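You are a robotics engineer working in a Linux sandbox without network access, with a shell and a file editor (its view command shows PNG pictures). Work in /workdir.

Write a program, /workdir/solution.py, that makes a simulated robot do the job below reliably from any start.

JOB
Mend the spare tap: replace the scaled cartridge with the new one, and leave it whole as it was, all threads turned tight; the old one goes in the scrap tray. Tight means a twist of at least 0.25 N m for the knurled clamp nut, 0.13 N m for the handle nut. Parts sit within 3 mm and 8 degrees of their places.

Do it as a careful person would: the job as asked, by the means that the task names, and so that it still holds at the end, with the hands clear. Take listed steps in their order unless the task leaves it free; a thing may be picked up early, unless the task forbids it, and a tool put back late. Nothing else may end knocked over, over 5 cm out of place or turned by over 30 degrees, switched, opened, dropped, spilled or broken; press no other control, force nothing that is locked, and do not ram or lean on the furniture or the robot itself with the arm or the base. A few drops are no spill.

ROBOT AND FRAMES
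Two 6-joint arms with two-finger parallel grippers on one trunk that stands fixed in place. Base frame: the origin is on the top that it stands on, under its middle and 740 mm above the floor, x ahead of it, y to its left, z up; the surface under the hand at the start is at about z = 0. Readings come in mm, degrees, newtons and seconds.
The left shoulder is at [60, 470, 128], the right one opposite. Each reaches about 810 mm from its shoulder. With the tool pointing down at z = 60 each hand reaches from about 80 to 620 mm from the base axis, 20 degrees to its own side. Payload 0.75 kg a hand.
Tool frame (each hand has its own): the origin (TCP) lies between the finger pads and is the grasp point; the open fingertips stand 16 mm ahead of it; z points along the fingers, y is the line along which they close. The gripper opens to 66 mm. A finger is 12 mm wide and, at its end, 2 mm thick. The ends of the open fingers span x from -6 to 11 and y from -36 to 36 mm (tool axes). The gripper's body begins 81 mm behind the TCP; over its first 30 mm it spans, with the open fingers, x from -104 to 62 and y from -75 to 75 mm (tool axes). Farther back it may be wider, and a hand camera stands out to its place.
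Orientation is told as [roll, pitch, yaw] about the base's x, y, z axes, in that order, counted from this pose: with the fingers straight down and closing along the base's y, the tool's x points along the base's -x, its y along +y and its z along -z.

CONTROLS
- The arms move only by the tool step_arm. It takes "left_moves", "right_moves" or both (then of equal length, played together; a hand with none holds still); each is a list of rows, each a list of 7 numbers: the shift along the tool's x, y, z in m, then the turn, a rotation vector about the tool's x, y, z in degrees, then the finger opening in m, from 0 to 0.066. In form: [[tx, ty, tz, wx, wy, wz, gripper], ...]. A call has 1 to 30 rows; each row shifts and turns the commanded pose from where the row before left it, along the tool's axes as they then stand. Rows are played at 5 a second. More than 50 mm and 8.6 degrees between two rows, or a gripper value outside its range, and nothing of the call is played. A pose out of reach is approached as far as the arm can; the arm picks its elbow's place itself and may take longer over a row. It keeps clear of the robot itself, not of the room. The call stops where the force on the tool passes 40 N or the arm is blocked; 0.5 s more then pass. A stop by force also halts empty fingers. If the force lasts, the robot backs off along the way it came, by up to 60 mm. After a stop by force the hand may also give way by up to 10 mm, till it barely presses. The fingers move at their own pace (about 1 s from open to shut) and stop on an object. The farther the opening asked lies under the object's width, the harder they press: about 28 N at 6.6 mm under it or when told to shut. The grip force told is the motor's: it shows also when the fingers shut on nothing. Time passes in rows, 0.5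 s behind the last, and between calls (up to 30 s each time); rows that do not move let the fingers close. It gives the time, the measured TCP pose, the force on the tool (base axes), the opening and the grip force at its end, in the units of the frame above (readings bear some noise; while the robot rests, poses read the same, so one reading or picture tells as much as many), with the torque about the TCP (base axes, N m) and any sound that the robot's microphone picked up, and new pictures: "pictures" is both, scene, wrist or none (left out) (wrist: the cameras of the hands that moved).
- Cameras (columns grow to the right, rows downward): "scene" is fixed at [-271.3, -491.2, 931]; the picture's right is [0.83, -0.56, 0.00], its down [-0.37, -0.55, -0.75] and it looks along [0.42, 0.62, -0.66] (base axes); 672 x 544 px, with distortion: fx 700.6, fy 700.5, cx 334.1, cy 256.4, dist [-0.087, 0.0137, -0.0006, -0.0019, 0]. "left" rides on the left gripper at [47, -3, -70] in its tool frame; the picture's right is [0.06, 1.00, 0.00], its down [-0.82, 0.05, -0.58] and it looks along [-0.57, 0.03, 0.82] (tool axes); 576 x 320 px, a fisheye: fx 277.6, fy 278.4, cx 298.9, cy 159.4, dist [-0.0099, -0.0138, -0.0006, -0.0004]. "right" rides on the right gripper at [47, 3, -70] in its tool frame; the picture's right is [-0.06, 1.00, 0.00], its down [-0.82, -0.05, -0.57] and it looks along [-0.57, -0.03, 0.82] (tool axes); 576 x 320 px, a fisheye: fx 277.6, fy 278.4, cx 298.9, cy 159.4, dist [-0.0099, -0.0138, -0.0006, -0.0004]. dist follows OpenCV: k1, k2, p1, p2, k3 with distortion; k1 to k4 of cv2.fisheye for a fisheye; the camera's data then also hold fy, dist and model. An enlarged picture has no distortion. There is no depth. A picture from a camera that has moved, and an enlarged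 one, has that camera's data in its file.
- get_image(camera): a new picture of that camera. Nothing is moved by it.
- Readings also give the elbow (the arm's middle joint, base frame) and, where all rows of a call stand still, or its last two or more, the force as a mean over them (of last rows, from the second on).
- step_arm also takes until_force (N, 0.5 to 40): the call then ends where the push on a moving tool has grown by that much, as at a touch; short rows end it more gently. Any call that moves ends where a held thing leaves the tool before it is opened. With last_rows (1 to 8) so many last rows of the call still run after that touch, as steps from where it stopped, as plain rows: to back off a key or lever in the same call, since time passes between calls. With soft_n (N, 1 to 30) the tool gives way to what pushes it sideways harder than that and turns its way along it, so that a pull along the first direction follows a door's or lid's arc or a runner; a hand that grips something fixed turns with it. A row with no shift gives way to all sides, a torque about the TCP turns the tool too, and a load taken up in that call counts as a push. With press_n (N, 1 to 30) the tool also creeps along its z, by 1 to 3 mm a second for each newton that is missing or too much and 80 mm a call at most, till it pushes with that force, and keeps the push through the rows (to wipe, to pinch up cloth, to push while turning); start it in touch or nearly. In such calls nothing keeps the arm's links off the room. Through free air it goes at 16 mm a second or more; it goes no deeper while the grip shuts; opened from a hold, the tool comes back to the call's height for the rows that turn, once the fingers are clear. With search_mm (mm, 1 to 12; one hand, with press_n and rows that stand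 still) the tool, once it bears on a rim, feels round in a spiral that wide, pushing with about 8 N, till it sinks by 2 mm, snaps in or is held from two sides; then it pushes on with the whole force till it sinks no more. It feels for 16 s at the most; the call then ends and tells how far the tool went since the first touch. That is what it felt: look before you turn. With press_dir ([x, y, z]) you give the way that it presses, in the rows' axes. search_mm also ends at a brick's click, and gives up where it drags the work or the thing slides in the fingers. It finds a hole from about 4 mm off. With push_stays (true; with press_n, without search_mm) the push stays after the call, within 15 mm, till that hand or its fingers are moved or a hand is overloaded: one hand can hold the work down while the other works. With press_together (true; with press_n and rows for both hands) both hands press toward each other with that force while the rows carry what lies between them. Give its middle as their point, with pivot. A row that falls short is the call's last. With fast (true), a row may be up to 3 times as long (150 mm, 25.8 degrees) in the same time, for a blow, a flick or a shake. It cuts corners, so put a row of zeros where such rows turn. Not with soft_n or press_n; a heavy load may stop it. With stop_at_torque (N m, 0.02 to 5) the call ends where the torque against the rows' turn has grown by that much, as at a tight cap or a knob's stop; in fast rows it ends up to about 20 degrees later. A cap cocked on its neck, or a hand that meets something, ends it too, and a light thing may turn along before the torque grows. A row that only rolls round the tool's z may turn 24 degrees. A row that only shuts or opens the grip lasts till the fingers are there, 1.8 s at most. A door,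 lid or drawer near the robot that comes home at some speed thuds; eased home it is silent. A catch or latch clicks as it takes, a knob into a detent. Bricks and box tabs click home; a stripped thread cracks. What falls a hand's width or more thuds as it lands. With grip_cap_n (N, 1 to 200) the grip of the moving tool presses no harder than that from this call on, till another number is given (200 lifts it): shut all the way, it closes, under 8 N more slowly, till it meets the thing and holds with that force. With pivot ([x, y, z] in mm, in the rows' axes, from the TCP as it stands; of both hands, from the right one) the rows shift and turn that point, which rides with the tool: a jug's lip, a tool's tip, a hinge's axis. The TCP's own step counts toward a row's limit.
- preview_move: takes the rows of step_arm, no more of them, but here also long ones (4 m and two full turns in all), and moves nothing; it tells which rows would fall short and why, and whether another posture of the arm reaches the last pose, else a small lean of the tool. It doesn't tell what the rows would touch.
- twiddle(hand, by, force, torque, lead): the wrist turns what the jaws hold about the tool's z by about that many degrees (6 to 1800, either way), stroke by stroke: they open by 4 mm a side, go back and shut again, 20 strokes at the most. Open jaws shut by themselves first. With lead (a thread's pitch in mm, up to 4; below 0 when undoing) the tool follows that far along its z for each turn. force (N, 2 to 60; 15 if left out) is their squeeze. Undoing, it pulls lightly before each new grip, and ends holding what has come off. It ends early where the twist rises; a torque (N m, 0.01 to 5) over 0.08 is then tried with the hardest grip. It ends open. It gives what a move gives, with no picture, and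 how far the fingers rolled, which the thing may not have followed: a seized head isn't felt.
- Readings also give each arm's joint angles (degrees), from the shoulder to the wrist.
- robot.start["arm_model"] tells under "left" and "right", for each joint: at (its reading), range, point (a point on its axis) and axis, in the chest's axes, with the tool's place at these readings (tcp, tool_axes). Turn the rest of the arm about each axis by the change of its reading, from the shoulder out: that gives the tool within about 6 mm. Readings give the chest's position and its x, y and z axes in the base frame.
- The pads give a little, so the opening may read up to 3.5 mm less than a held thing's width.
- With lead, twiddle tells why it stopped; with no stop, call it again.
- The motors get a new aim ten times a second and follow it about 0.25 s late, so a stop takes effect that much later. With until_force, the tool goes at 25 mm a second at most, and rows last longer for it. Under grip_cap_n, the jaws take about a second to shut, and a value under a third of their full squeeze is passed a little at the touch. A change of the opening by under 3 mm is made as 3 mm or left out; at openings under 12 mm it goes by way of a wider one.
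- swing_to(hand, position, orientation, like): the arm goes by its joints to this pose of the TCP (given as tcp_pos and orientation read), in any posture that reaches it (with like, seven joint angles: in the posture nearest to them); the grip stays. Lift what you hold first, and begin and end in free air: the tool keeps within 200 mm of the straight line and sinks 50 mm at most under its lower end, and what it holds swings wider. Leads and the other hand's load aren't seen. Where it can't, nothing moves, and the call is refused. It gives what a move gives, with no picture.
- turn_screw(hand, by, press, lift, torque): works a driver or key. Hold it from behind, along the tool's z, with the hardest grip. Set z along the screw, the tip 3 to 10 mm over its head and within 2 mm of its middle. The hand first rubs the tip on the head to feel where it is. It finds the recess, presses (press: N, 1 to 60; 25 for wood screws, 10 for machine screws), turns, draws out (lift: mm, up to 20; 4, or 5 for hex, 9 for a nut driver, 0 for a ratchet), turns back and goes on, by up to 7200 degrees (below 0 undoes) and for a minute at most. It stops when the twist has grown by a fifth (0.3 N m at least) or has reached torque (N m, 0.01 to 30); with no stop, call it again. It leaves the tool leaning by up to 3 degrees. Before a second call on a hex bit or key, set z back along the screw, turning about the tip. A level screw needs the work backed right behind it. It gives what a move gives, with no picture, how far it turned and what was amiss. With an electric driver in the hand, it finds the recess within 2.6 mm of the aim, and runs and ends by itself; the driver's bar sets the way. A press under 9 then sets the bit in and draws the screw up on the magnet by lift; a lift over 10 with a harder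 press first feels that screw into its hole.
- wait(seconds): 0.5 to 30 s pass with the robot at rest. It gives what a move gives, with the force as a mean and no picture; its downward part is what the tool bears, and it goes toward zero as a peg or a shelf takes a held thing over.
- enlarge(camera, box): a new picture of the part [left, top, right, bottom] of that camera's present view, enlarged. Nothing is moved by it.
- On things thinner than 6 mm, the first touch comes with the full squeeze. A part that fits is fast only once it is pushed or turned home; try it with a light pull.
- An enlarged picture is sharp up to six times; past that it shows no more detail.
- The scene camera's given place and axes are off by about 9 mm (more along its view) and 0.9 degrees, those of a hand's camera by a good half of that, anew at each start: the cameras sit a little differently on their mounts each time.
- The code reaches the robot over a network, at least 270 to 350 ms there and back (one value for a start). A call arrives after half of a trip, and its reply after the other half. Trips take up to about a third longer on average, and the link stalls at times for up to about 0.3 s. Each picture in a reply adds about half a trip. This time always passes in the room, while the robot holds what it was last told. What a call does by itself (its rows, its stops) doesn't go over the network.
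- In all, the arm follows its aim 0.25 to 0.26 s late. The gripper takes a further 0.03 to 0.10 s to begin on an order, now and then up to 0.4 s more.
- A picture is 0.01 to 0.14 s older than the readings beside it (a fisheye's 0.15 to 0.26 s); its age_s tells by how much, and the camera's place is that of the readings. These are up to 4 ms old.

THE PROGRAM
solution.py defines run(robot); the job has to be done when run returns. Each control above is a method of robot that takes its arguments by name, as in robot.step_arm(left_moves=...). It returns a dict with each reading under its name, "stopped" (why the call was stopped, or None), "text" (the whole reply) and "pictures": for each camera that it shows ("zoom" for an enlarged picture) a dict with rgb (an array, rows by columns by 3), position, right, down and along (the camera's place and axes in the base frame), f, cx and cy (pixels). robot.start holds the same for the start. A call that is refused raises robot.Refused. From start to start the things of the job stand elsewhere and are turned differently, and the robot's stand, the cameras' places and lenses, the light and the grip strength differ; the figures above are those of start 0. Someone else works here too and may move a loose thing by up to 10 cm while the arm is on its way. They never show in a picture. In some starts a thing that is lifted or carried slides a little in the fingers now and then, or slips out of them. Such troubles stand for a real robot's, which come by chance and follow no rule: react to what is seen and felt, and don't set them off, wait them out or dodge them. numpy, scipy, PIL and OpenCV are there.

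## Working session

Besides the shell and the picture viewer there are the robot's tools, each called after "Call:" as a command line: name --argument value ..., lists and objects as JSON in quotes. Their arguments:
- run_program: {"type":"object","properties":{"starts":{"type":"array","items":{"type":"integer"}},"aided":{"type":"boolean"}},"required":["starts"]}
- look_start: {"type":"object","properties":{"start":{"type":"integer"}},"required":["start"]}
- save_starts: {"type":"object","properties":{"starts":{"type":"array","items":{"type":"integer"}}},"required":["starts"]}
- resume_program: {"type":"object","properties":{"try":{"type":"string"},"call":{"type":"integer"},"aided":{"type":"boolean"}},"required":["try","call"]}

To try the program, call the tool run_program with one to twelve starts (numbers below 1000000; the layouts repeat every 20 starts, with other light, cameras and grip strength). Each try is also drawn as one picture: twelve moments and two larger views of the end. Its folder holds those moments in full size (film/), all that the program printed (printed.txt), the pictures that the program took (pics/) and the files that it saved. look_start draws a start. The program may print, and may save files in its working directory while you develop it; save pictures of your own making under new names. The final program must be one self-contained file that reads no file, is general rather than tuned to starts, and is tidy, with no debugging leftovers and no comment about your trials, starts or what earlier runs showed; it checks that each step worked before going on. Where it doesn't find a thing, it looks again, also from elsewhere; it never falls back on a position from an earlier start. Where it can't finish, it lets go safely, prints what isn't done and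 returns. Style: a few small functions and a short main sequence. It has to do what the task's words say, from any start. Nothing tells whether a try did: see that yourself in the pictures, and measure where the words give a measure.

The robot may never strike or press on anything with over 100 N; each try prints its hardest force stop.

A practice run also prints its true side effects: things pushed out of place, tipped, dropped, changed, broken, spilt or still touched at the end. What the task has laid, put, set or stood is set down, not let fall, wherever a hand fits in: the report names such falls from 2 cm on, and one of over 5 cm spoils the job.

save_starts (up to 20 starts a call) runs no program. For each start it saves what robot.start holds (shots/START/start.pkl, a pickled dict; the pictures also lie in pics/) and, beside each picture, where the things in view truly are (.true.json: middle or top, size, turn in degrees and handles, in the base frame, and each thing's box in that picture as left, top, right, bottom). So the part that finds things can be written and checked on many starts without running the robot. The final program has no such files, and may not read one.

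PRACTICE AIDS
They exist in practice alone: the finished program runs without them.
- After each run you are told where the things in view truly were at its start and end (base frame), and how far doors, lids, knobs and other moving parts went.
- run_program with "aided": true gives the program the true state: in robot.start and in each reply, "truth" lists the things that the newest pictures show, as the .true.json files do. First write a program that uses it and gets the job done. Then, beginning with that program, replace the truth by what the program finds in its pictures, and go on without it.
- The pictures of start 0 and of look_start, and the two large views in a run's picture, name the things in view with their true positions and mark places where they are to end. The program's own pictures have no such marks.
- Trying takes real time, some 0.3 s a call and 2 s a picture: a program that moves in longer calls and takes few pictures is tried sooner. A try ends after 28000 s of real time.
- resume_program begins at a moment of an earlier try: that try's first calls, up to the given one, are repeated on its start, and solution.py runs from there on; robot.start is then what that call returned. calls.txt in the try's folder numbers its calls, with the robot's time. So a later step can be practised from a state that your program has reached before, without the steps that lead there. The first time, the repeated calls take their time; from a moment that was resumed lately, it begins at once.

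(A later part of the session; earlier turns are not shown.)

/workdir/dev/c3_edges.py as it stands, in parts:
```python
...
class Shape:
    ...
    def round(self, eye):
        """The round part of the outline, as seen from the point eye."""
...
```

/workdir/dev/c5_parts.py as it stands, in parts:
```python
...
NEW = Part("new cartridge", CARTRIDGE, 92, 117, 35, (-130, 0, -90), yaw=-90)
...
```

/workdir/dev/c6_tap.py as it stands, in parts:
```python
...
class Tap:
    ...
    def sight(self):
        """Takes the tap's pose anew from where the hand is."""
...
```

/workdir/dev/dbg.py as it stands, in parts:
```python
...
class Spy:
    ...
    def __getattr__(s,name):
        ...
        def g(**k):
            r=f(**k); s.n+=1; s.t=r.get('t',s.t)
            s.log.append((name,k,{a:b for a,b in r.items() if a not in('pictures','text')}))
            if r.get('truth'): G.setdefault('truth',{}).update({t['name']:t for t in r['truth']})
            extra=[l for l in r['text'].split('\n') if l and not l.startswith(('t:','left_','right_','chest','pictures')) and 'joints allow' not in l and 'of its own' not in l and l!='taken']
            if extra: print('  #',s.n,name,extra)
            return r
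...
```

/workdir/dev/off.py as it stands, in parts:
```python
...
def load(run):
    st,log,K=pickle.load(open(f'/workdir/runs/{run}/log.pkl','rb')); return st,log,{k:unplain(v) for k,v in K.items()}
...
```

```bash
cd /workdir; for s in 3 4 7 9 10 12 13; do echo "=== $s"; grep -nE "RAISES|Trying|#|FAILED|TROUBLE|DONE|True n.*inspect|inspect.*True" runs/032_start$s/out.txt | cut -c1-160; done
```

```text
=== 3
29: inspect handle nut -> True n 85 t 178
38: inspect handle -> True n 115 t 231
43:  # 137 step_arm ['heard: pop']
57: inspect stop ring -> True n 174 t 335
92: inspect old cartridge -> True n 279 t 527
121: inspect clamp nut -> True n 369 t 691
170: inspect stop ring -> True n 474 t 872
190: inspect dome cover -> True n 517 t 937
202:  # 572 step_arm ['heard: snap']
214: inspect handle -> True n 594 t 1051
238: inspect handle nut -> True n 655 t 1142
283:DONE
=== 4
29: inspect handle nut -> True n 91 t 190
40: inspect handle -> True n 124 t 246
46:  # 151 step_arm ['heard: pop']
50: inspect dome cover -> True n 159 t 306
59: inspect stop ring -> True n 192 t 361
82: inspect clamp nut -> True n 259 t 492
94: inspect old cartridge -> True n 299 t 557
102:  # 335 step_arm ['the left upper arm leant on something, up to 48 N', 'hardest press of base, trunk or arm so far: 48 N', 'stops so far: 1', 'stopped in ro
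103:  set_down RAISES Trouble('the arm was stopped (stopped in row 20 (left hand): the arm was blocked (upper arm on something outside); the commanded pose is n
104: pick_up RAISES Trouble('the arm was stopped (stopped in row 20 (left hand): the arm was blocked (upper arm on something outside); the commanded pose is now
105:Trying again: the arm was stopped (stopped in row 20 (left hand): the arm was blocked (upper arm on something outside); the commanded pose is now the measur
142:TROUBLE n 335 p [141.04 141.02 227.96] tilt [ -0.14 -31.87] yaw -100.5 F [-1.6  1.8 -3.2] M [-0.18  0.    0.08] w 19.5 dz 0.00
155:  # 337 step_arm ['the left upper arm leant on something, up to 7 N', 'hardest press of base, trunk or arm so far: 48 N', 'stops so far: 1']
157:  # 338 step_arm ['hardest press of base, trunk or arm so far: 48 N', 'stops so far: 1']
158:  # 339 step_arm ['hardest press of base, trunk or arm so far: 48 N', 'stops so far: 1']
159:  # 340 step_arm ['hardest press of base, trunk or arm so far: 48 N', 'stops so far: 1']
160:  # 341 step_arm ['hardest press of base, trunk or arm so far: 48 N', 'stops so far: 1']
162: inspect new cartridge -> True n 342 t 634
164:  # 344 step_arm ['hardest press of base, trunk or arm so far: 48 N', 'stops so far: 1']
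165:  # 345 step_arm ['hardest press of base, trunk or arm so far: 48 N', 'stops so far: 1']
166:  # 346 step_arm ['hardest press of base, trunk or arm so far: 48 N', 'stops so far: 1']
167:  # 347 step_arm ['hardest press of base, trunk or arm so far: 48 N', 'stops so far: 1']
168:  # 348 step_arm ['hardest press of base, trunk or arm so far: 48 N', 'stops so far: 1']
169:  # 349 step_arm ['hardest press of base, trunk or arm so far: 48 N', 'stops so far: 1']
171: inspect new cartridge -> True n 350 t 644
173:  # 352 step_arm ['hardest press of base, trunk or arm so far: 48 N', 'stops so far: 1']
174:  # 353 step_arm ['hardest press of base, trunk or arm so far: 48 N', 'stops so far: 1']
175:  # 354 step_arm ['hardest press of base, trunk or arm so far: 48 N', 'stops so far: 1']
177: inspect new cartridge -> True n 355 t 650
179:  # 357 step_arm ['hardest press of base, trunk or arm so far: 48 N', 'stops so far: 1']
180:  # 358 step_arm ['hardest press of base, trunk or arm so far: 48 N', 'stops so far: 1']
181:  # 359 step_arm ['hardest press of base, trunk or arm so far: 48 N', 'stops so far: 1']
183: inspect new cartridge -> True n 360 t 656
184:  # 361 step_arm ['hardest press of base, trunk or arm so far: 48 N', 'stops so far: 1']
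185:  # 362 step_arm ['hardest press of base, trunk or arm so far: 48 N', 'stops so far: 1']
186:  # 363 step_arm ['hardest press of base, trunk or arm so far: 48 N', 'stops so far: 1']
187:  # 364 step_arm ['hardest press of base, trunk or arm so far: 48 N', 'stops so far: 1']
188:  # 365 step_arm ['hardest press of base, trunk or arm so far: 48 N', 'stops so far: 1']
189:  # 366 step_arm ['hardest press of base, trunk or arm so far: 48 N', 'stops so far: 1']
190:  # 367 step_arm ['hardest press of base, trunk or arm so far: 48 N', 'stops so far: 1']
191:  # 368 step_arm ['hardest press of base, trunk or arm so far: 48 N', 'stops so far: 1']
192:  # 369 step_arm ['hardest press of base, trunk or arm so far: 48 N', 'stops so far: 1']
193:  # 370 step_arm ['hardest press of base, trunk or arm so far: 48 N', 'stops so far: 1']
194:  # 371 step_arm ['hardest press of base, trunk or arm so far: 48 N', 'stops so far: 1']
195:  # 372 step_arm ['hardest press of base, trunk or arm so far: 48 N', 'stops so far: 1']
196:  # 373 step_arm ['hardest press of base, trunk or arm so far: 48 N', 'stops so far: 1']
197:  # 374 step_arm ['hardest press of base, trunk or arm so far: 48 N', 'stops so far: 1']
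198:  # 375 step_arm ['hardest press of base, trunk or arm so far: 48 N', 'stops so far: 1']
199:  # 376 step_arm ['hardest press of base, trunk or arm so far: 48 N', 'stops so far: 1']
202: inspect new cartridge -> True n 377 t 677
203:  # 378 step_arm ['hardest press of base, trunk or arm so far: 48 N', 'stops so far: 1']
205:  # 379 step_arm ['hardest press of base, trunk or arm so far: 48 N', 'stops so far: 1']
206:  # 380 step_arm ['hardest press of base, trunk or arm so far: 48 N', 'stops so far: 1']
207:  # 381 step_arm ['hardest press of base, trunk or arm so far: 48 N', 'stops so far: 1']
210: inspect new cartridge -> True n 382 t 686
211:  # 383 step_arm ['hardest press of base, trunk or arm so far: 48 N', 'stops so far: 1']
212:  # 384 step_arm ['hardest press of base, trunk or arm so far: 48 N', 'stops so far: 1']
214:  # 385 step_arm ['hardest press of base, trunk or arm so far: 48 N', 'stops so far: 1']
215:  # 386 step_arm ['hardest press of base, trunk or arm so far: 48 N', 'stops so far: 1']
216:  # 387 step_arm ['hardest press of base, trunk or arm so far: 48 N', 'stops so far: 1']
221:  # 390 step_arm ['hardest press of base, trunk or arm so far: 48 N', 'stops so far: 1']
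222:  # 391 step_arm ['hardest press of base, trunk or arm so far: 48 N', 'stops so far: 1']
223:  # 392 step_arm ['hardest press of base, trunk or arm so far: 48 N', 'stops so far: 1']
226:  # 394 step_arm ['hardest press of base, trunk or arm so far: 48 N', 'stops so far: 1']
227:  # 395 step_arm ['hardest press of base, trunk or arm so far: 48 N', 'stops so far: 1']
228:  # 396 step_arm ['hardest press of base, trunk or arm so far: 48 N', 'stops so far: 1']
229:  # 397 step_arm ['hardest press of base, trunk or arm so far: 48 N', 'stops so far: 1']
230:  # 398 step_arm ['hardest press of base, trunk or arm so far: 48 N', 'stops so far: 1']
231:  # 399 step_arm ['hardest press of base, trunk or arm so far: 48 N', 'stops so far: 1']
233:  # 400 step_arm ['hardest press of base, trunk or arm so far: 48 N', 'stops so far: 1']
235:  # 401 step_arm ['hardest press of base, trunk or arm so far: 48 N', 'stops so far: 1']
236:  # 402 step_arm ['hardest press of base, trunk or arm so far: 48 N', 'stops so far: 1']
237:  # 403 step_arm ['hardest press of base, trunk or arm so far: 48 N', 'stops so far: 1']
239: inspect clamp nut -> True n 404 t 729
241:  # 406 step_arm ['hardest press of base, trunk or arm so far: 48 N', 'stops so far: 1']
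242:  # 407 step_arm ['hardest press of base, trunk or arm so far: 48 N', 'stops so far: 1']
243:  # 408 step_arm ['hardest press of base, trunk or arm so far: 48 N', 'stops so far: 1']
244:  # 409 step_arm ['hardest press of base, trunk or arm so far: 48 N', 'stops so far: 1']
248:  # 412 step_arm ['hardest press of base, trunk or arm so far: 48 N', 'stops so far: 1']
249:  # 413 step_arm ['hardest press of base, trunk or arm so far: 48 N', 'stops so far: 1']
250:  # 414 step_arm ['hardest press of base, trunk or arm so far: 48 N', 'stops so far: 1']
251:  # 415 step_arm ['hardest press of base, trunk or arm so far: 48 N', 'stops so far: 1']
252:  # 416 step_arm ['hardest press of base, trunk or arm so far: 48 N', 'stops so far: 1']
253:  # 417 step_arm ['hardest press of base, trunk or arm so far: 48 N', 'stops so far: 1']
256:  # 419 step_arm ['hardest press of base, trunk or arm so far: 48 N', 'stops so far: 1']
257:  # 420 step_arm ['hardest press of base, trunk or arm so far: 48 N', 'stops so far: 1']
258:  # 421 step_arm ['hardest press of base, trunk or arm so far: 48 N', 'stops so far: 1']
259:  # 422 step_arm ['hardest press of base, trunk or arm so far: 48 N', 'stops so far: 1']
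260:  # 423 step_arm ['hardest press of base, trunk or arm so far: 48 N', 'stops so far: 1']
261:  # 424 step_arm ['hardest press of base, trunk or arm so far: 48 N', 'stops so far: 1']
262:  # 425 step_arm ['hardest press of base, trunk or arm so far: 48 N', 'stops so far: 1']
263:  # 426 step_arm ['hardest press of base, trunk or arm so far: 48 N', 'stops so far: 1']
264:  # 427 step_arm ['hardest press of base, trunk or arm so far: 48 N', 'stops so far: 1']
265:  # 428 step_arm ['hardest press of base, trunk or arm so far: 48 N', 'stops so far: 1']
266:  # 429 step_arm ['hardest press of base, trunk or arm so far: 48 N', 'stops so far: 1']
267:  # 430 step_arm ['hardest press of base, trunk or arm so far: 48 N', 'stops so far: 1']
271:  # 432 step_arm ['hardest press of base, trunk or arm so far: 48 N', 'stops so far: 1']
272:  # 433 step_arm ['hardest press of base, trunk or arm so far: 48 N', 'stops so far: 1']
274:  # 434 step_arm ['hardest press of base, trunk or arm so far: 48 N', 'stops so far: 1']
277:  # 436 step_arm ['hardest press of base, trunk or arm so far: 48 N', 'stops so far: 1']
278:  # 437 step_arm ['hardest press of base, trunk or arm so far: 48 N', 'stops so far: 1']
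279:  # 438 step_arm ['hardest press of base, trunk or arm so far: 48 N', 'stops so far: 1']
280:  # 439 step_arm ['hardest press of base, trunk or arm so far: 48 N', 'stops so far: 1']
281:  # 440 step_arm ['hardest press of base, trunk or arm so far: 48 N', 'stops so far: 1']
282:  # 441 step_arm ['hardest press of base, trunk or arm so far: 48 N', 'stops so far: 1']
283:  # 442 step_arm ['hardest press of base, trunk or arm so far: 48 N', 'stops so far: 1']
285:  # 443 step_arm ['hardest press of base, trunk or arm so far: 48 N', 'stops so far: 1']
286:  # 444 step_arm ['hardest press of base, trunk or arm so far: 48 N', 'stops so far: 1']
288:  # 445 step_arm ['hardest press of base, trunk or arm so far: 48 N', 'stops so far: 1']
289:  # 446 step_arm ['hardest press of base, trunk or arm so far: 48 N', 'stops so far: 1']
292:  # 448 step_arm ['hardest press of base, trunk or arm so far: 48 N', 'stops so far: 1']
293:  # 449 step_arm ['hardest press of base, trunk or arm so far: 48 N', 'stops so far: 1']
294:  # 450 step_arm ['hardest press of base, trunk or arm so far: 48 N', 'stops so far: 1']
295:  # 451 step_arm ['hardest press of base, trunk or arm so far: 48 N', 'stops so far: 1']
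297:  # 452 step_arm ['hardest press of base, trunk or arm so far: 48 N', 'stops so far: 1']
298:  # 453 step_arm ['hardest press of base, trunk or arm so far: 48 N', 'stops so far: 1']
300:  # 454 step_arm ['hardest press of base, trunk or arm so far: 48 N', 'stops so far: 1']
301:  # 455 step_arm ['hardest press of base, trunk or arm so far: 48 N', 'stops so far: 1']
304:  # 457 step_arm ['hardest press of base, trunk or arm so far: 48 N', 'stops so far: 1']
305:  # 458 step_arm ['hardest press of base, trunk or arm so far: 48 N', 'stops so far: 1']
306:  # 459 step_arm ['hardest press of base, trunk or arm so far: 48 N', 'stops so far: 1']
308:  # 460 step_arm ['hardest press of base, trunk or arm so far: 48 N', 'stops so far: 1']
309:  # 461 step_arm ['hardest press of base, trunk or arm so far: 48 N', 'stops so far: 1']
311:  # 462 step_arm ['hardest press of base, trunk or arm so far: 48 N', 'stops so far: 1']
312:  # 463 step_arm ['hardest press of base, trunk or arm so far: 48 N', 'stops so far: 1']
315:  # 465 step_arm ['hardest press of base, trunk or arm so far: 48 N', 'stops so far: 1']
316:  # 466 step_arm ['hardest press of base, trunk or arm so far: 48 N', 'stops so far: 1']
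317:  # 467 step_arm ['hardest press of base, trunk or arm so far: 48 N', 'stops so far: 1']
318:  # 468 step_arm ['hardest press of base, trunk or arm so far: 48 N', 'stops so far: 1']
319:  # 469 step_arm ['hardest press of base, trunk or arm so far: 48 N', 'stops so far: 1']
321:  # 470 step_arm ['hardest press of base, trunk or arm so far: 48 N', 'stops so far: 1']
322:  # 471 step_arm ['hardest press of base, trunk or arm so far: 48 N', 'stops so far: 1']
324:  # 472 step_arm ['hardest press of base, trunk or arm so far: 48 N', 'stops so far: 1']
326:  # 473 step_arm ['hardest press of base, trunk or arm so far: 48 N', 'stops so far: 1']
328:  # 474 step_arm ['hardest press of base, trunk or arm so far: 48 N', 'stops so far: 1']
330:  # 475 step_arm ['hardest press of base, trunk or arm so far: 48 N', 'stops so far: 1']
332:  # 476 step_arm ['hardest press of base, trunk or arm so far: 48 N', 'stops so far: 1']
334:  # 477 step_arm ['hardest press of base, trunk or arm so far: 48 N', 'stops so far: 1']
336:  # 478 step_arm ['hardest press of base, trunk or arm so far: 48 N', 'stops so far: 1']
338:  # 479 step_arm ['hardest press of base, trunk or arm so far: 48 N', 'stops so far: 1']
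340:  # 480 step_arm ['hardest press of base, trunk or arm so far: 48 N', 'stops so far: 1']
342:  # 481 step_arm ['hardest press of base, trunk or arm so far: 48 N', 'stops so far: 1']
344:  # 482 step_arm ['hardest press of base, trunk or arm so far: 48 N', 'stops so far: 1']
346:  # 483 step_arm ['hardest press of base, trunk or arm so far: 48 N', 'stops so far: 1']
348:  # 484 step_arm ['hardest press of base, trunk or arm so far: 48 N', 'stops so far: 1']
350:  # 485 step_arm ['hardest press of base, trunk or arm so far: 48 N', 'stops so far: 1']
352:  # 486 step_arm ['hardest press of base, trunk or arm so far: 48 N', 'stops so far: 1']
354:  # 487 step_arm ['hardest press of base, trunk or arm so far: 48 N', 'stops so far: 1']
356:  # 488 step_arm ['hardest press of base, trunk or arm so far: 48 N', 'stops so far: 1']
357:  # 489 step_arm ['hardest press of base, trunk or arm so far: 48 N', 'stops so far: 1']
358:  # 490 step_arm ['hardest press of base, trunk or arm so far: 48 N', 'stops so far: 1']
363:  # 493 step_arm ['hardest press of base, trunk or arm so far: 48 N', 'stops so far: 1']
364:  # 494 step_arm ['hardest press of base, trunk or arm so far: 48 N', 'stops so far: 1']
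365:  # 495 step_arm ['hardest press of base, trunk or arm so far: 48 N', 'stops so far: 1']
368:  # 497 step_arm ['hardest press of base, trunk or arm so far: 48 N', 'stops so far: 1']
369:  # 498 step_arm ['hardest press of base, trunk or arm so far: 48 N', 'stops so far: 1']
370:  # 499 step_arm ['hardest press of base, trunk or arm so far: 48 N', 'stops so far: 1']
371:  # 500 step_arm ['hardest press of base, trunk or arm so far: 48 N', 'stops so far: 1']
372:  # 501 step_arm ['hardest press of base, trunk or arm so far: 48 N', 'stops so far: 1']
373:  # 502 step_arm ['hardest press of base, trunk or arm so far: 48 N', 'stops so far: 1']
< truncated lines 175-893 >
...far: 1']
170:  # 326 step_arm ['stops so far: 1']
171:  # 327 step_arm ['stops so far: 1']
174:  # 329 step_arm ['stops so far: 1']
175:  # 330 step_arm ['stops so far: 1']
176:  # 331 step_arm ['stops so far: 1']
177:  # 332 step_arm ['stops so far: 1']
178:  # 333 step_arm ['stops so far: 1']
179:  # 334 step_arm ['stops so far: 1']
180:  # 335 step_arm ['stops so far: 1']
181:  # 336 step_arm ['stops so far: 1']
182:  # 337 step_arm ['stops so far: 1']
183:  # 338 step_arm ['stops so far: 1']
184:  # 339 step_arm ['stops so far: 1']
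185:  # 340 step_arm ['stops so far: 1']
186:  # 341 step_arm ['stops so far: 1']
187:  # 342 step_arm ['stops so far: 1']
188:  # 343 step_arm ['stops so far: 1']
189:  # 344 step_arm ['stops so far: 1']
190:  # 345 step_arm ['stops so far: 1']
191:  # 346 step_arm ['stops so far: 1']
192:  # 347 step_arm ['stops so far: 1']
196:  # 349 step_arm ['stops so far: 1']
197:  # 350 step_arm ['stops so far: 1']
199:  # 351 step_arm ['stops so far: 1']
200:  # 352 step_arm ['stops so far: 1']
201:  # 353 step_arm ['stops so far: 1']
202:  # 354 step_arm ['stops so far: 1']
207:  # 357 step_arm ['stops so far: 1']
208:  # 358 step_arm ['stops so far: 1']
209:  # 359 step_arm ['stops so far: 1']
212:  # 361 step_arm ['stops so far: 1']
213:  # 362 step_arm ['stops so far: 1']
214:  # 363 step_arm ['stops so far: 1']
215:  # 364 step_arm ['stops so far: 1']
216:  # 365 step_arm ['stops so far: 1']
217:  # 366 step_arm ['stops so far: 1']
219:  # 367 step_arm ['stops so far: 1']
221:  # 368 step_arm ['stops so far: 1']
222:  # 369 step_arm ['stops so far: 1']
223:  # 370 step_arm ['stops so far: 1']
225: inspect clamp nut -> True n 371 t 693
227:  # 373 step_arm ['stops so far: 1']
228:  # 374 step_arm ['stops so far: 1']
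229:  # 375 step_arm ['stops so far: 1']
230:  # 376 step_arm ['stops so far: 1']
234:  # 379 step_arm ['stops so far: 1']
235:  # 380 step_arm ['stops so far: 1']
238:  # 382 step_arm ['stops so far: 1']
239:  # 383 step_arm ['stops so far: 1']
240:  # 384 step_arm ['stops so far: 1']
241:  # 385 step_arm ['stops so far: 1']
242:  # 386 step_arm ['stops so far: 1']
243:  # 387 step_arm ['stops so far: 1']
244:  # 388 step_arm ['stops so far: 1']
245:  # 389 step_arm ['stops so far: 1']
246:  # 390 step_arm ['stops so far: 1']
250:  # 392 step_arm ['stops so far: 1']
251:  # 393 step_arm ['stops so far: 1']
253:  # 394 step_arm ['stops so far: 1']
256:  # 396 step_arm ['stops so far: 1']
257:  # 397 step_arm ['stops so far: 1']
258:  # 398 step_arm ['stops so far: 1']
259:  # 399 step_arm ['stops so far: 1']
261:  # 400 step_arm ['stops so far: 1']
262:  # 401 step_arm ['stops so far: 1']
264:  # 402 step_arm ['stops so far: 1']
265:  # 403 step_arm ['stops so far: 1']
268:  # 405 step_arm ['stops so far: 1']
269:  # 406 step_arm ['stops so far: 1']
270:  # 407 step_arm ['stops so far: 1']
271:  # 408 step_arm ['stops so far: 1']
272:  # 409 step_arm ['stops so far: 1']
273:  # 410 step_arm ['stops so far: 1']
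274:  # 411 step_arm ['stops so far: 1']
276:  # 412 step_arm ['stops so far: 1']
277:  # 413 step_arm ['stops so far: 1']
279:  # 414 step_arm ['stops so far: 1']
280:  # 415 step_arm ['stops so far: 1']
283:  # 417 step_arm ['stops so far: 1']
284:  # 418 step_arm ['stops so far: 1']
286:  # 419 step_arm ['stops so far: 1']
287:  # 420 step_arm ['stops so far: 1']
289:  # 421 step_arm ['stops so far: 1']
290:  # 422 step_arm ['stops so far: 1']
293:  # 424 step_arm ['stops so far: 1']
294:  # 425 step_arm ['stops so far: 1']
295:  # 426 step_arm ['stops so far: 1']
296:  # 427 step_arm ['stops so far: 1']
297:  # 428 step_arm ['stops so far: 1']
299:  # 429 step_arm ['stops so far: 1']
300:  # 430 step_arm ['stops so far: 1']
302:  # 431 step_arm ['stops so far: 1']
304:  # 432 step_arm ['stops so far: 1']
306:  # 433 step_arm ['stops so far: 1']
308:  # 434 step_arm ['stops so far: 1']
310:  # 435 step_arm ['stops so far: 1']
312:  # 436 step_arm ['stops so far: 1']
314:  # 437 step_arm ['stops so far: 1']
316:  # 438 step_arm ['stops so far: 1']
318:  # 439 step_arm ['stops so far: 1']
320:  # 440 step_arm ['stops so far: 1']
322:  # 441 step_arm ['stops so far: 1']
324:  # 442 step_arm ['stops so far: 1']
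326:  # 443 step_arm ['stops so far: 1']
328:  # 444 step_arm ['stops so far: 1']
330:  # 445 step_arm ['stops so far: 1']
331:  # 446 step_arm ['stops so far: 1']
332:  # 447 step_arm ['stops so far: 1']
337:  # 450 step_arm ['stops so far: 1']
338:  # 451 step_arm ['stops so far: 1']
339:  # 452 step_arm ['stops so far: 1']
342:  # 454 step_arm ['stops so far: 1']
343:  # 455 step_arm ['stops so far: 1']
344:  # 456 step_arm ['stops so far: 1']
345:  # 457 step_arm ['stops so far: 1']
346:  # 458 step_arm ['stops so far: 1']
347:  # 459 step_arm ['stops so far: 1']
348:  # 460 step_arm ['stops so far: 1']
349:  # 461 step_arm ['stops so far: 1']
350:  # 462 step_arm ['stops so far: 1']
352:  # 463 step_arm ['stops so far: 1']
354:  # 464 step_arm ['stops so far: 1']
355:  # 465 step_arm ['stops so far: 1']
356:  # 466 step_arm ['stops so far: 1']
358: inspect stop ring -> True n 467 t 865
360:  # 469 step_arm ['stops so far: 1']
361:  # 470 step_arm ['stops so far: 1']
362:  # 471 step_arm ['stops so far: 1']
363:  # 472 step_arm ['stops so far: 1']
364:  # 473 step_arm ['stops so far: 1']
365:  # 474 step_arm ['stops so far: 1']
366:  # 475 step_arm ['stops so far: 1']
370:  # 478 step_arm ['stops so far: 1']
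371:  # 479 step_arm ['stops so far: 1']
372:  # 480 step_arm ['stops so far: 1']
373:  # 481 step_arm ['stops so far: 1']
374:  # 482 step_arm ['stops so far: 1']
377:  # 484 step_arm ['stops so far: 1']
378:  # 485 step_arm ['stops so far: 1']
379:  # 486 step_arm ['stops so far: 1']
380:  # 487 step_arm ['stops so far: 1']
381:  # 488 step_arm ['stops so far: 1']
382:  # 489 step_arm ['stops so far: 1']
383:  # 490 step_arm ['stops so far: 1']
384:  # 491 step_arm ['stops so far: 1']
385:  # 492 step_arm ['stops so far: 1']
386:  # 493 step_arm ['stops so far: 1']
387:  # 494 step_arm ['stops so far: 1']
388:  # 495 step_arm ['stops so far: 1']
392:  # 497 step_arm ['stops so far: 1']
393:  # 498 step_arm ['stops so far: 1']
395:  # 499 step_arm ['stops so far: 1']
396:  # 500 step_arm ['stops so far: 1']
397:  # 501 step_arm ['stops so far: 1']
402:  # 504 step_arm ['stops so far: 1']
403:  # 505 step_arm ['stops so far: 1']
404:  # 506 step_arm ['stops so far: 1']
407:  # 508 step_arm ['stops so far: 1']
408:  # 509 step_arm ['stops so far: 1']
409:  # 510 step_arm ['stops so far: 1']
410:  # 511 step_arm ['stops so far: 1']
411:  # 512 step_arm ['stops so far: 1']
412:  # 513 step_arm ['stops so far: 1']
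413:  # 514 step_arm ['stops so far: 1']
414:  # 515 step_arm ['stops so far: 1']
415:  # 516 step_arm ['stops so far: 1']
416:  # 517 step_arm ['stops so far: 1']
417:  # 518 step_arm ['stops so far: 1']
418:  # 519 step_arm ['stops so far: 1']
419:  # 520 step_arm ['stops so far: 1']
420:  # 521 step_arm ['stops so far: 1']
422:  # 522 step_arm ['stops so far: 1']
424:  # 523 step_arm ['stops so far: 1']
425:  # 524 step_arm ['stops so far: 1']
427: inspect dome cover -> True n 525 t 949
429:  # 527 step_arm ['stops so far: 1']
430:  # 528 step_arm ['stops so far: 1']
431:  # 529 step_arm ['stops so far: 1']
432:  # 530 step_arm ['stops so far: 1']
433:  # 531 step_arm ['stops so far: 1']
434:  # 532 step_arm ['stops so far: 1']
438:  # 535 step_arm ['stops so far: 1']
439:  # 536 step_arm ['stops so far: 1']
440:  # 537 step_arm ['stops so far: 1']
441:  # 538 step_arm ['stops so far: 1']
442:  # 539 step_arm ['stops so far: 1']
443:  # 540 step_arm ['stops so far: 1']
446:  # 542 step_arm ['stops so far: 1']
447:  # 543 step_arm ['stops so far: 1']
448:  # 544 step_arm ['stops so far: 1']
449:  # 545 step_arm ['stops so far: 1']
450:  # 546 step_arm ['stops so far: 1']
451:  # 547 step_arm ['stops so far: 1']
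452:  # 548 step_arm ['stops so far: 1']
453:  # 549 step_arm ['stops so far: 1']
454:  # 550 step_arm ['stops so far: 1']
455:  # 551 step_arm ['stops so far: 1']
456:  # 552 step_arm ['stops so far: 1']
457:  # 553 step_arm ['stops so far: 1']
458:  # 554 step_arm ['stops so far: 1']
459:  # 555 step_arm ['stops so far: 1']
460:  # 556 step_arm ['stops so far: 1']
461:  # 557 step_arm ['stops so far: 1']
462:  # 558 step_arm ['stops so far: 1']
463:  # 559 step_arm ['stops so far: 1']
464:  # 560 step_arm ['stops so far: 1']
465:  # 561 step_arm ['stops so far: 1']
466:  # 562 step_arm ['stops so far: 1']
467:  # 563 step_arm ['stops so far: 1']
468:  # 564 step_arm ['stops so far: 1']
469:  # 565 step_arm ['stops so far: 1']
472: inspect dome cover -> True n 566 t 1002
473:  # 567 step_arm ['stops so far: 1']
474:  # 568 step_arm ['stops so far: 1']
476:  # 569 step_arm ['stops so far: 1']
477:  # 570 step_arm ['stops so far: 1']
478:  # 571 step_arm ['stops so far: 1']
480:  # 573 step_arm ['stops so far: 1']
481:  # 574 step_arm ['stops so far: 1']
482:  # 575 step_arm ['stops so far: 1']
483:  # 576 step_arm ['stops so far: 1']
484:  # 577 step_arm ['stops so far: 1']
485:  # 578 step_arm ['stops so far: 1']
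486:  # 579 step_arm ['stops so far: 1']
487:  # 580 step_arm ['stops so far: 1']
488:  # 581 step_arm ['stops so far: 1']
489:  # 582 step_arm ['stops so far: 1']
490:  # 583 step_arm ['stops so far: 1']
491:  # 584 step_arm ['stops so far: 1']
492:  # 585 step_arm ['stops so far: 1']
493:  # 586 step_arm ['heard: snap', 'stops so far: 1']
496:  # 587 step_arm ['stops so far: 1']
497:  # 588 step_arm ['stops so far: 1']
498:  # 589 step_arm ['stops so far: 1']
503:  # 592 step_arm ['stops so far: 1']
504:  # 593 step_arm ['stops so far: 1']
505:  # 594 step_arm ['stops so far: 1']
508:  # 596 step_arm ['stops so far: 1']
509:  # 597 step_arm ['stops so far: 1']
510:  # 598 step_arm ['stops so far: 1']
511:  # 599 step_arm ['stops so far: 1']
512:  # 600 step_arm ['stops so far: 1']
513:  # 601 step_arm ['stops so far: 1']
515:  # 602 step_arm ['stops so far: 1']
517:  # 603 step_arm ['stops so far: 1']
518:  # 604 step_arm ['stops so far: 1']
519:  # 605 step_arm ['stops so far: 1']
521: inspect handle -> True n 606 t 1069
523:  # 608 step_arm ['stops so far: 1']
527:  # 611 step_arm ['stops so far: 1']
528:  # 612 step_arm ['stops so far: 1']
529:  # 613 step_arm ['stops so far: 1']
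530:  # 614 step_arm ['stops so far: 1']
531:  # 615 step_arm ['stops so far: 1']
532:  # 616 step_arm ['stops so far: 1']
533:  # 617 step_arm ['stops so far: 1']
536:  # 619 step_arm ['stops so far: 1']
537:  # 620 step_arm ['stops so far: 1']
538:  # 621 step_arm ['stops so far: 1']
539:  # 622 step_arm ['stops so far: 1']
540:  # 623 step_arm ['stops so far: 1']
541:  # 624 step_arm ['stops so far: 1']
545:  # 626 step_arm ['stops so far: 1']
547:  # 627 step_arm ['stops so far: 1']
548:  # 628 step_arm ['stops so far: 1']
549:  # 629 step_arm ['stops so far: 1']
550:  # 630 step_arm ['stops so far: 1']
551:  # 631 step_arm ['stops so far: 1']
552:  # 632 step_arm ['stops so far: 1']
553:  # 633 step_arm ['stops so far: 1']
554:  # 634 step_arm ['stops so far: 1']
555:  # 635 step_arm ['stops so far: 1']
559:  # 637 step_arm ['stops so far: 1']
560:  # 638 step_arm ['stops so far: 1']
562:  # 639 step_arm ['stops so far: 1']
563:  # 640 step_arm ['stops so far: 1']
564:  # 641 step_arm ['stops so far: 1']
569:  # 644 step_arm ['stops so far: 1']
570:  # 645 step_arm ['stops so far: 1']
571:  # 646 step_arm ['stops so far: 1']
574:  # 648 step_arm ['stops so far: 1']
575:  # 649 step_arm ['stops so far: 1']
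576:  # 650 step_arm ['stops so far: 1']
577:  # 651 step_arm ['stops so far: 1']
578:  # 652 step_arm ['stops so far: 1']
579:  # 653 step_arm ['stops so far: 1']
580:  # 654 step_arm ['stops so far: 1']
581:  # 655 step_arm ['stops so far: 1']
583:  # 656 step_arm ['stops so far: 1']
585:  # 657 step_arm ['stops so far: 1']
586:  # 658 step_arm ['stops so far: 1']
587:  # 659 step_arm ['stops so far: 1']
591:  # 662 step_arm ['stops so far: 1']
592:  # 663 step_arm ['stops so far: 1']
593:  # 664 step_arm ['stops so far: 1']
594:  # 665 step_arm ['stops so far: 1']
595:  # 666 step_arm ['stops so far: 1']
598:  # 668 step_arm ['stops so far: 1']
599:  # 669 step_arm ['stops so far: 1']
600:  # 670 step_arm ['stops so far: 1']
601:  # 671 step_arm ['stops so far: 1']
602:  # 672 step_arm ['stops so far: 1']
603:  # 673 step_arm ['stops so far: 1']
604:  # 674 step_arm ['stops so far: 1']
605:  # 675 step_arm ['stops so far: 1']
606:  # 676 step_arm ['stops so far: 1']
607:  # 677 step_arm ['stops so far: 1']
608:  # 678 step_arm ['stops so far: 1']
609:  # 679 step_arm ['stops so far: 1']
613:  # 681 step_arm ['stops so far: 1']
614:  # 682 step_arm ['stops so far: 1']
616:  # 683 step_arm ['stops so far: 1']
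619:  # 685 step_arm ['stops so far: 1']
620:  # 686 step_arm ['stops so far: 1']
622:  # 687 step_arm ['stops so far: 1']
623:  # 688 step_arm ['stops so far: 1']
625:  # 689 step_arm ['stops so far: 1']
626:  # 690 step_arm ['stops so far: 1']
629:  # 692 step_arm ['stops so far: 1']
630:  # 693 step_arm ['stops so far: 1']
632:  # 694 step_arm ['stops so far: 1']
633:  # 695 step_arm ['stops so far: 1']
635:  # 696 step_arm ['stops so far: 1']
636:  # 697 step_arm ['stops so far: 1']
639:  # 699 step_arm ['stops so far: 1']
640:  # 700 step_arm ['stops so far: 1']
641:  # 701 step_arm ['stops so far: 1']
642:  # 702 step_arm ['stops so far: 1']
643:  # 703 step_arm ['stops so far: 1']
645:  # 704 step_arm ['stops so far: 1']
646:  # 705 step_arm ['stops so far: 1']
648:  # 706 step_arm ['stops so far: 1']
649:  # 707 step_arm ['stops so far: 1']
652:  # 709 step_arm ['stops so far: 1']
653:  # 710 step_arm ['stops so far: 1']
654:  # 711 step_arm ['stops so far: 1']
655:  # 712 step_arm ['stops so far: 1']
656:  # 713 step_arm ['stops so far: 1']
657:  # 714 step_arm ['stops so far: 1']
658:  # 715 step_arm ['stops so far: 1']
660:  # 716 step_arm ['stops so far: 1']
661:  # 717 step_arm ['stops so far: 1']
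663:  # 718 step_arm ['stops so far: 1']
665:  # 719 step_arm ['stops so far: 1']
667:  # 720 step_arm ['stops so far: 1']
669:  # 721 step_arm ['stops so far: 1']
671:  # 722 step_arm ['stops so far: 1']
673:  # 723 step_arm ['stops so far: 1']
675:  # 724 step_arm ['stops so far: 1']
677:  # 725 step_arm ['stops so far: 1']
679:  # 726 step_arm ['stops so far: 1']
681:  # 727 step_arm ['stops so far: 1']
683:  # 728 step_arm ['stops so far: 1']
685:  # 729 step_arm ['stops so far: 1']
687:  # 730 step_arm ['stops so far: 1']
689:  # 731 step_arm ['stops so far: 1']
691:  # 732 step_arm ['stops so far: 1']
693:  # 733 step_arm ['stops so far: 1']
695:  # 734 step_arm ['stops so far: 1']
697:  # 735 step_arm ['stops so far: 1']
699:  # 736 step_arm ['stops so far: 1']
701:  # 737 step_arm ['stops so far: 1']
702:  # 738 step_arm ['stops so far: 1']
703:  # 739 step_arm ['stops so far: 1']
708:DONE
```

```bash
cd /workdir
sed -i "s/and l!='taken'\]/and l!='taken' and 'so far' not in l]/" dev/dbg.py
for f in runs/032_*/out.txt; do grep -vE "^  # [0-9]+ step_arm \[('hardest press[^']*', )?'stops so far: [0-9]+'\]$" $f > $f.tmp; mv $f.tmp $f; done
cat > dev/ev.sh <<'EOF'
#!/bin/sh
cd /workdir; for d in runs/${1}_*/; do echo "== $d $(wc -l < ${d}calls.txt) calls $(grep -cE '^DONE' ${d}out.txt) done"; grep -E "^Trying|^  # |^FAILED|^Not done|^[A-Za-z]*Error" ${d}out.txt | grep -vE "heard: (pop|snap)'\]" | sed 's/; the commanded pose is now the measured one//; s/hardest press[^,]*,[^,]*,//' | cut -c1-${2:-150} | head -${3:-8}; done
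EOF
sh dev/ev.sh 032 150 4
```

```text
== runs/032_start1/ 284 calls 0 done
Trying again: the stop ring does not come off.
Trying again: the tap's slab is not where it was.
Trying again: the tap's slab is not where it was.
FAILED n 282 p [259.   143.64 190.6 ] tilt [  0.2 -28.8] yaw -62.5 F [-0.1 -0.7  4.3] M [0.14 0.16 0.01] w 66.0 dz 2.12
== runs/032_start10/ 791 calls 1 done
== runs/032_start12/ 760 calls 1 done
  # 320 step_arm ['the left upper arm leant on something, up to 41 N', ' 'stops so far: 1', 'stopped in row 10 (left hand): the arm was blocked (upper
Trying again: the arm was stopped (stopped in row 10 (left hand): the arm was blocked (upper arm on something outside)).
  # 594 step_arm ['heard: snap', ' 'stops so far: 1']
== runs/032_start13/ 741 calls 1 done
  # 310 step_arm ['the left upper arm leant on something, up to 33 N', 'stops so far: 1', 'stopped in row 21 (left hand): the arm was blocked (upper a
Trying again: the arm was stopped (stopped in row 21 (left hand): the arm was blocked (upper arm on something outside)).
  # 312 step_arm ['the left upper arm leant on something, up to 9 N', 'stops so far: 1']
  # 586 step_arm ['heard: snap', 'stops so far: 1']
== runs/032_start14/ 702 calls 0 done
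  # 348 step_arm ['the left upper arm leant on something, up to 49 N', ' 'stops so far: 1', 'stopped in row 20 (left hand): the arm was blocked (upper
Trying again: the arm was stopped (stopped in row 20 (left hand): the arm was blocked (upper arm on something outside)).
  # 351 step_arm ['the left upper arm leant on something, up to 5 N', ' 'stops so far: 1']
Trying again: the tap's slab is not where it was.
== runs/032_start2/ 324 calls 0 done
Trying again: the old cartridge could not be set down.
Trying again: the old cartridge is not in the fingers.
FAILED n 322 p [274.54 184.89 330.24] tilt [ -0.01 -11.69] yaw -90.3 F [ 1.4 -1.3 -2.9] M [-0.02 -0.08  0.05] w 65.7 dz -0.78
== runs/032_start3/ 745 calls 1 done
== runs/032_start4/ 782 calls 1 done
  # 335 step_arm ['the left upper arm leant on something, up to 48 N', ' 'stops so far: 1', 'stopped in row 20 (left hand): the arm was blocked (upper
Trying again: the arm was stopped (stopped in row 20 (left hand): the arm was blocked (upper arm on something outside)).
  # 337 step_arm ['the left upper arm leant on something, up to 7 N', ' 'stops so far: 1']
  # 623 step_arm ['heard: snap', ' 'stops so far: 1']
== runs/032_start5/ 311 calls 0 done
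  # 288 step_arm ['the left upper arm leant on something, up to 36 N', ' 'stops so far: 1', 'stopped in row 20 (left hand): the arm was blocked (upper
Trying again: the arm was stopped (stopped in row 20 (left hand): the arm was blocked (upper arm on something outside)).
Trying again: the tap's slab is not where it was.
FAILED n 309 p [263.71 212.27 190.1 ] tilt [  0.31 -34.7 ] yaw -56.2 F [0.9 0.3 2.2] M [ 0.16  0.08 -0.03] w 19.4 dz 2.08
== runs/032_start6/ 163 calls 0 done
  # 107 step_arm ['stopped in row 9 (left hand): the held thing left the tool']
Trying again: the arm was stopped (stopped in row 9 (left hand): the held thing left the tool).
Trying again: the handle was not found.
FAILED n 161 p [158.22  92.31 298.83] tilt [  0.04 -14.65] yaw -50.2 F [ 2.  -7.7  4.2] M [0.16 0.11 0.01] w 65.5 dz -1.83
== runs/032_start7/ 772 calls 1 done
== runs/032_start9/ 760 calls 1 done
```

```bash
cd /workdir; for s in 6 14; do echo "== $s"; grep -A11 "^TROUBLE" runs/032_start$s/out.txt | grep -E "^TROUBLE|handle'|clamp nut" | cut -c1-260 | head -12; done; grep -c . runs/032_start6/calls.txt; ls runs/032_start6 | head -30 | tr '\n' ' '; sed -n 105,108p runs/032_start6/calls.txt | cut -c1-200
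```

```text
== 6
TROUBLE n 107 p [311.26 247.15 228.08] tilt [ 0.29 -0.  ] yaw 38.3 F [ 0.1 -0.8  1.5] M [0.02 0.1  0.  ] w 0.0 dz 0.00
   truth {'name': 'tap handle', 'centre': [379.0, 171.0, 14.0], 'yaw': -95.0, 'tilt': 90, 'foot_top_z': [-7.0, 35.0]}
TROUBLE n 134 p [160.11  92.6  296.34] tilt [  0.42 -14.05] yaw -50.4 F [ 1.4 -7.4  5.2] M [0.21 0.13 0.03] w 65.5 dz -4.78
   truth {'name': 'tap handle', 'centre': [379.0, 171.0, 14.0], 'yaw': -95.0, 'tilt': 90, 'foot_top_z': [-7.0, 35.0]}
== 14
TROUBLE n 348 p [140.56 199.53 231.23] tilt [  0.67 -33.89] yaw -94.3 F [-1.4  1.1 -4.2] M [-0.16 -0.16  0.03] w 19.7 dz 0.00
   truth {'name': 'tap handle', 'centre': [335.0, 426.0, 9.0], 'yaw': 33.0, 'tilt': 8, 'foot_top_z': [-9.0, 26.0]}
   truth {'name': 'knurled clamp nut', 'centre': [252.0, 532.0, 11.0], 'yaw': -98.0, 'tilt': 0, 'foot_top_z': [0.0, 21.0]}
TROUBLE n 356 p [279.51 206.05 188.18] tilt [  0.19 -35.11] yaw -156.3 F [ 1.1 -0.6  2.3] M [ 0.03  0.23 -0.1 ] w 19.7 dz 2.42
   truth {'name': 'tap handle', 'centre': [335.0, 426.0, 9.0], 'yaw': 33.0, 'tilt': 8, 'foot_top_z': [-9.0, 26.0]}
   truth {'name': 'knurled clamp nut', 'centre': [252.0, 532.0, 11.0], 'yaw': -98.0, 'tilt': 0, 'foot_top_z': [0.0, 21.0]}
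TROUBLE n 389 p [249.43 532.23  58.47] tilt [-0.2   0.49] yaw 0.2 F [0.3 0.4 1.3] M [-0.09  0.23  0.02] w 0.0 dz 0.00
   truth {'name': 'tap handle', 'centre': [335.0, 426.0, 9.0], 'yaw': 33.0, 'tilt': 8, 'foot_top_z': [-9.0, 26.0]}
   truth {'name': 'knurled clamp nut', 'centre': [250.0, 531.0, 11.0], 'yaw': -96.0, 'tilt': 0, 'foot_top_z': [0.0, 21.0]}
TROUBLE n 644 p [314.71 455.15 119.16] tilt [0.27 7.57] yaw -57.6 F [-2.1 -0.1 -1. ] M [ 0.05 -0.09 -0.03] w 0.0 dz 0.00
   truth {'name': 'tap handle', 'centre': [311.0, 452.0, 9.0], 'yaw': 32.0, 'tilt': 8, 'foot_top_z': [-9.0, 26.0]}
TROUBLE n 672 p [158.29 141.94 301.44] tilt [ -0.4  -14.69] yaw -50.2 F [ 1.2 -5.5  4.5] M [ 0.12  0.07 -0.05] w 66.0 dz 2.18
163
calls.txt film film.png fit000.jpg fit001.jpg fit002.jpg fit003.jpg fit004.jpg fit005.jpg fit006.jpg fit007.jpg fit008.jpg fit009.jpg fit010.jpg fit011.jpg fit012.jpg fit013.jpg fit014.jpg fit015.jpg fit016.jpg fit017.jpg fit018.jpg fit019.jpg fits.pkl log.pkl out.txt pics printed.txt solution.py state_cal.pkl 105 216.1 s step_arm
106 219.1 s step_arm
107 222.2 s step_arm
108 222.6 s get_image
```

View /workdir/runs/032_start6/film.png

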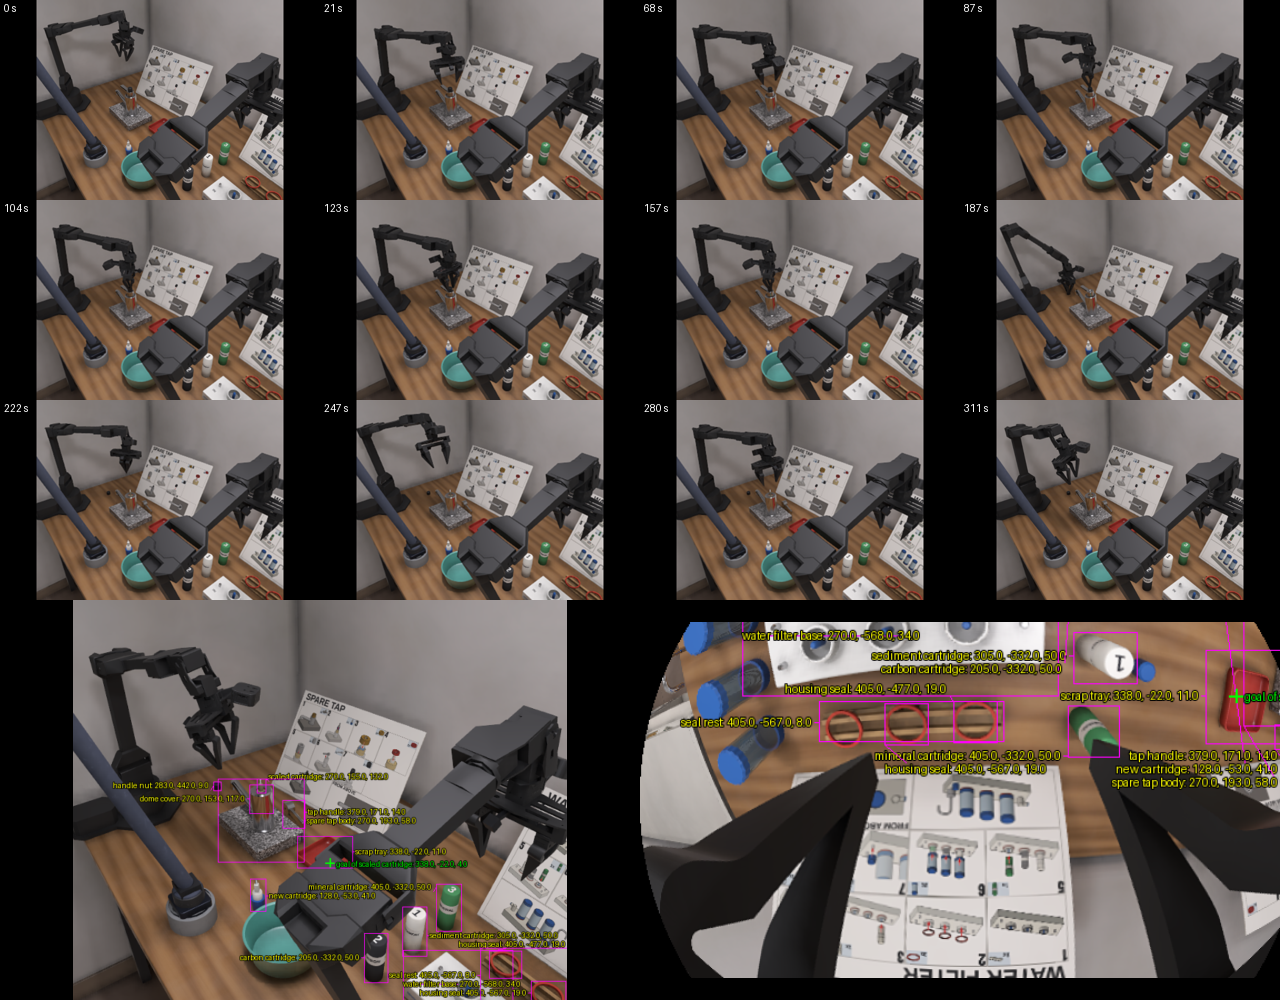

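```bash
cd /workdir; cat dev/off.py | head -40; cat > tmp/ev1.py <<'EOF'
import pickle,glob,numpy as np
for d in sorted(glob.glob('runs/03[02]_*')):
    start,log,keep=pickle.load(open(d+'/log.pkl','rb'))
    last={}; out=[]
    for i,(name,k,r) in enumerate([('s',{},start)]+log):
        for t in r.get('truth') or []:
            n=t['name']
            if n in('new cartridge','scrap tray','spare tap body','scrap','handle nut','tap handle','dome cover','stop ring','knurled clamp nut','scaled cartridge'):
                c=np.array(t.get('centre',t.get('top')))
                if n in last and np.linalg.norm(c-last[n][0])>6 and c[2]<60 and last[n][0][2]<60 and abs(c[2]-last[n][0][2])<1.5: out.append((n,last[n][1],i,(c-last[n][0]).round().tolist()))
                last[n]=(c,i)
    print(d[5:],out)
    for i,(name,k,r) in enumerate(log):
        if r.get('stopped') and 'blocked' in r['stopped']: print('   blocked',i+1,'elbow',r['left_elbow'],'joints',r['left_joint angles'],'tcp',r['left_tcp_pos'])
    el=np.array([r['left_elbow'] for _,_,r in log if 'left_elbow' in r]); j=el[:,1].argmax(); print('   max elbow y',el[j],'min x',el[el[:,0].argmin()])
EOF
python3 tmp/ev1.py | cut -c1-220
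```

```text
import sys,pickle,glob,os
ns={}
src=''.join(open(f).read() for f in sorted(glob.glob('/workdir/dev/c[0-9]_*.py')))
exec(compile(src,'core','exec'),globals())
np.set_printoptions(precision=2, suppress=True, linewidth=160)
def unplain(v):
    if isinstance(v,tuple) and len(v)==4 and isinstance(v[0],str) and v[0]=='View': return View(v[1],v[2],v[3])
    if isinstance(v,list): return [unplain(x) for x in v]
    return v
def load(run):
    st,log,K=pickle.load(open(f'/workdir/runs/{run}/log.pkl','rb')); return st,log,{k:unplain(v) for k,v in K.items()}
def save(name,im): cv2.imwrite(f'/workdir/tmp/{name}.png',im[...,::-1] if im.ndim==3 else im)
class Fake:
    def __init__(s,st): s.start=st
def tile(ims,n=3,size=None):
    if size: ims=[cv2.resize(i,(size,int(i.shape[0]*size/i.shape[1])),interpolation=cv2.INTER_AREA) for i in ims]
    h=max(i.shape[0] for i in ims); w=max(i.shape[1] for i in ims)
    out=np.zeros((h*((len(ims)+n-1)//n),w*n,3),np.uint8)
    for k,i in enumerate(ims): out[k//n*h:k//n*h+i.shape[0],k%n*w:k%n*w+i.shape[1]]=i
    return out
def field(v):
    if not hasattr(v,'fld'):
        s=tones(v); gx,gy=cv2.Sobel(s,-1,1,0)/8,cv2.Sobel(s,-1,0,1)/8
        xx,yy,xy=(gx*gx).sum(2),(gy*gy).sum(2),(gx*gy).sum(2)
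        v.fld=np.dstack([xx-yy,2*xy])/(xx+yy+0.02**2)[...,None]
    return v.fld
def circ(r,z,n=90):
    t=np.linspace(0,2*np.pi,n,endpoint=False)[:,None]+[0,0.002]
    return np.dstack([r*np.cos(t),r*np.sin(t),np.full(t.shape,float(z))])
def cscore(V,T,r,z):
    s=0
    for v in V:
        p,n,ins=across(v,apply(T,circ(r,z))); d=np.c_[n[:,0]**2-n[:,1]**2,2*n[:,0]*n[:,1]]
        s+=np.mean((sample(field(v),p[None])[0]*d).sum(1)*ins)
    return s/len(V)
def peaks(V,T,rs,zs,n=12):
    S=np.array([[cscore(V,T,r,z) for r in rs] for z in zs]).astype(np.float32)
    m=(S==cv2.dilate(S,np.ones((7,5))))
    out=sorted([(round(float(S[i,j]),2),round(float(rs[j]),2),round(float(zs[i]),2)) for i,j in zip(*np.nonzero(m))],reverse=True)[:n]
    return out,S
030_start11 []
   max elbow y [ 38.9 493.8 432.1] min x [ 18.  468.9 431. ]
030_start14 []
   max elbow y [ 39.  496.1 432.1] min x [-40.  475.8 417. ]
030_start18 []
   max elbow y [-28.  497.  419.9] min x [-42.2 466.1 417. ]
030_start3 []
   max elbow y [-30.8 497.8 419. ] min x [-43.9 465.  416. ]
032_start1 []
   max elbow y [-22.3 505.9 420.1] min x [-52.1 471.  412.1]
032_start10 []
   max elbow y [ 39. 493. 432.] min x [  2.1 471.9 428.1]
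032_start12 []
   blocked 320 elbow [36.0, 521.0, 429.1] joints [64.5, -21.8, 0.0, 117.9, 24.5, 62.4, -51.1] tcp [130.3, 152.0, 227.2]
   max elbow y [ 36.  521.  429.1] min x [-54.1 463.1 412. ]
032_start13 []
   blocked 310 elbow [36.0, 524.9, 428.0] joints [66.3, -22.6, 0.0, 118.8, 20.0, 55.9, -40.1] tcp [142.2, 143.0, 228.3]
   max elbow y [ 36.  524.9 428. ] min x [-54.1 460.1 412. ]
032_start14 [('handle nut', 643, 644, [-11.0, 11.0, 0.0])]
   blocked 348 elbow [2.9, 573.2, 410.0] joints [61.3, -33.9, 0.0, 126.3, 20.6, 59.3, -37.0] tcp [139.9, 198.0, 232.9]
   max elbow y [  2.9 573.2 410. ] min x [-51. 483. 413.]
032_start2 []
   max elbow y [ 40.  493.1 431.8] min x [  6.1 475.1 428.9]
032_start3 []
   max elbow y [-39.1 509.  415. ] min x [-58.9 461.1 410. ]
032_start4 []
   blocked 335 elbow [38.9, 516.1, 430.1] joints [65.9, -20.7, 0.0, 117.0, 18.1, 60.1, -40.5] tcp [145.0, 147.8, 222.2]
   max elbow y [ 38.9 516.1 430.1] min x [-44. 464. 416.]
032_start5 []
   blocked 288 elbow [3.9, 575.1, 409.9] joints [61.8, -34.2, 0.0, 126.9, 20.7, 58.7, -36.8] tcp [137.6, 197.9, 231.0]
   max elbow y [  3.9 575.1 409.9] min x [-51.  480.  413.1]
032_start6 []
   max elbow y [ 38.9 494.1 432. ] min x [-18.2 478.2 424.2]
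032_start7 []
   max elbow y [ 40.1 493.1 432. ] min x [-12. 467. 425.]
032_start9 []
   max elbow y [ 39. 494. 432.] min x [-13.1 477.  425.1]
```

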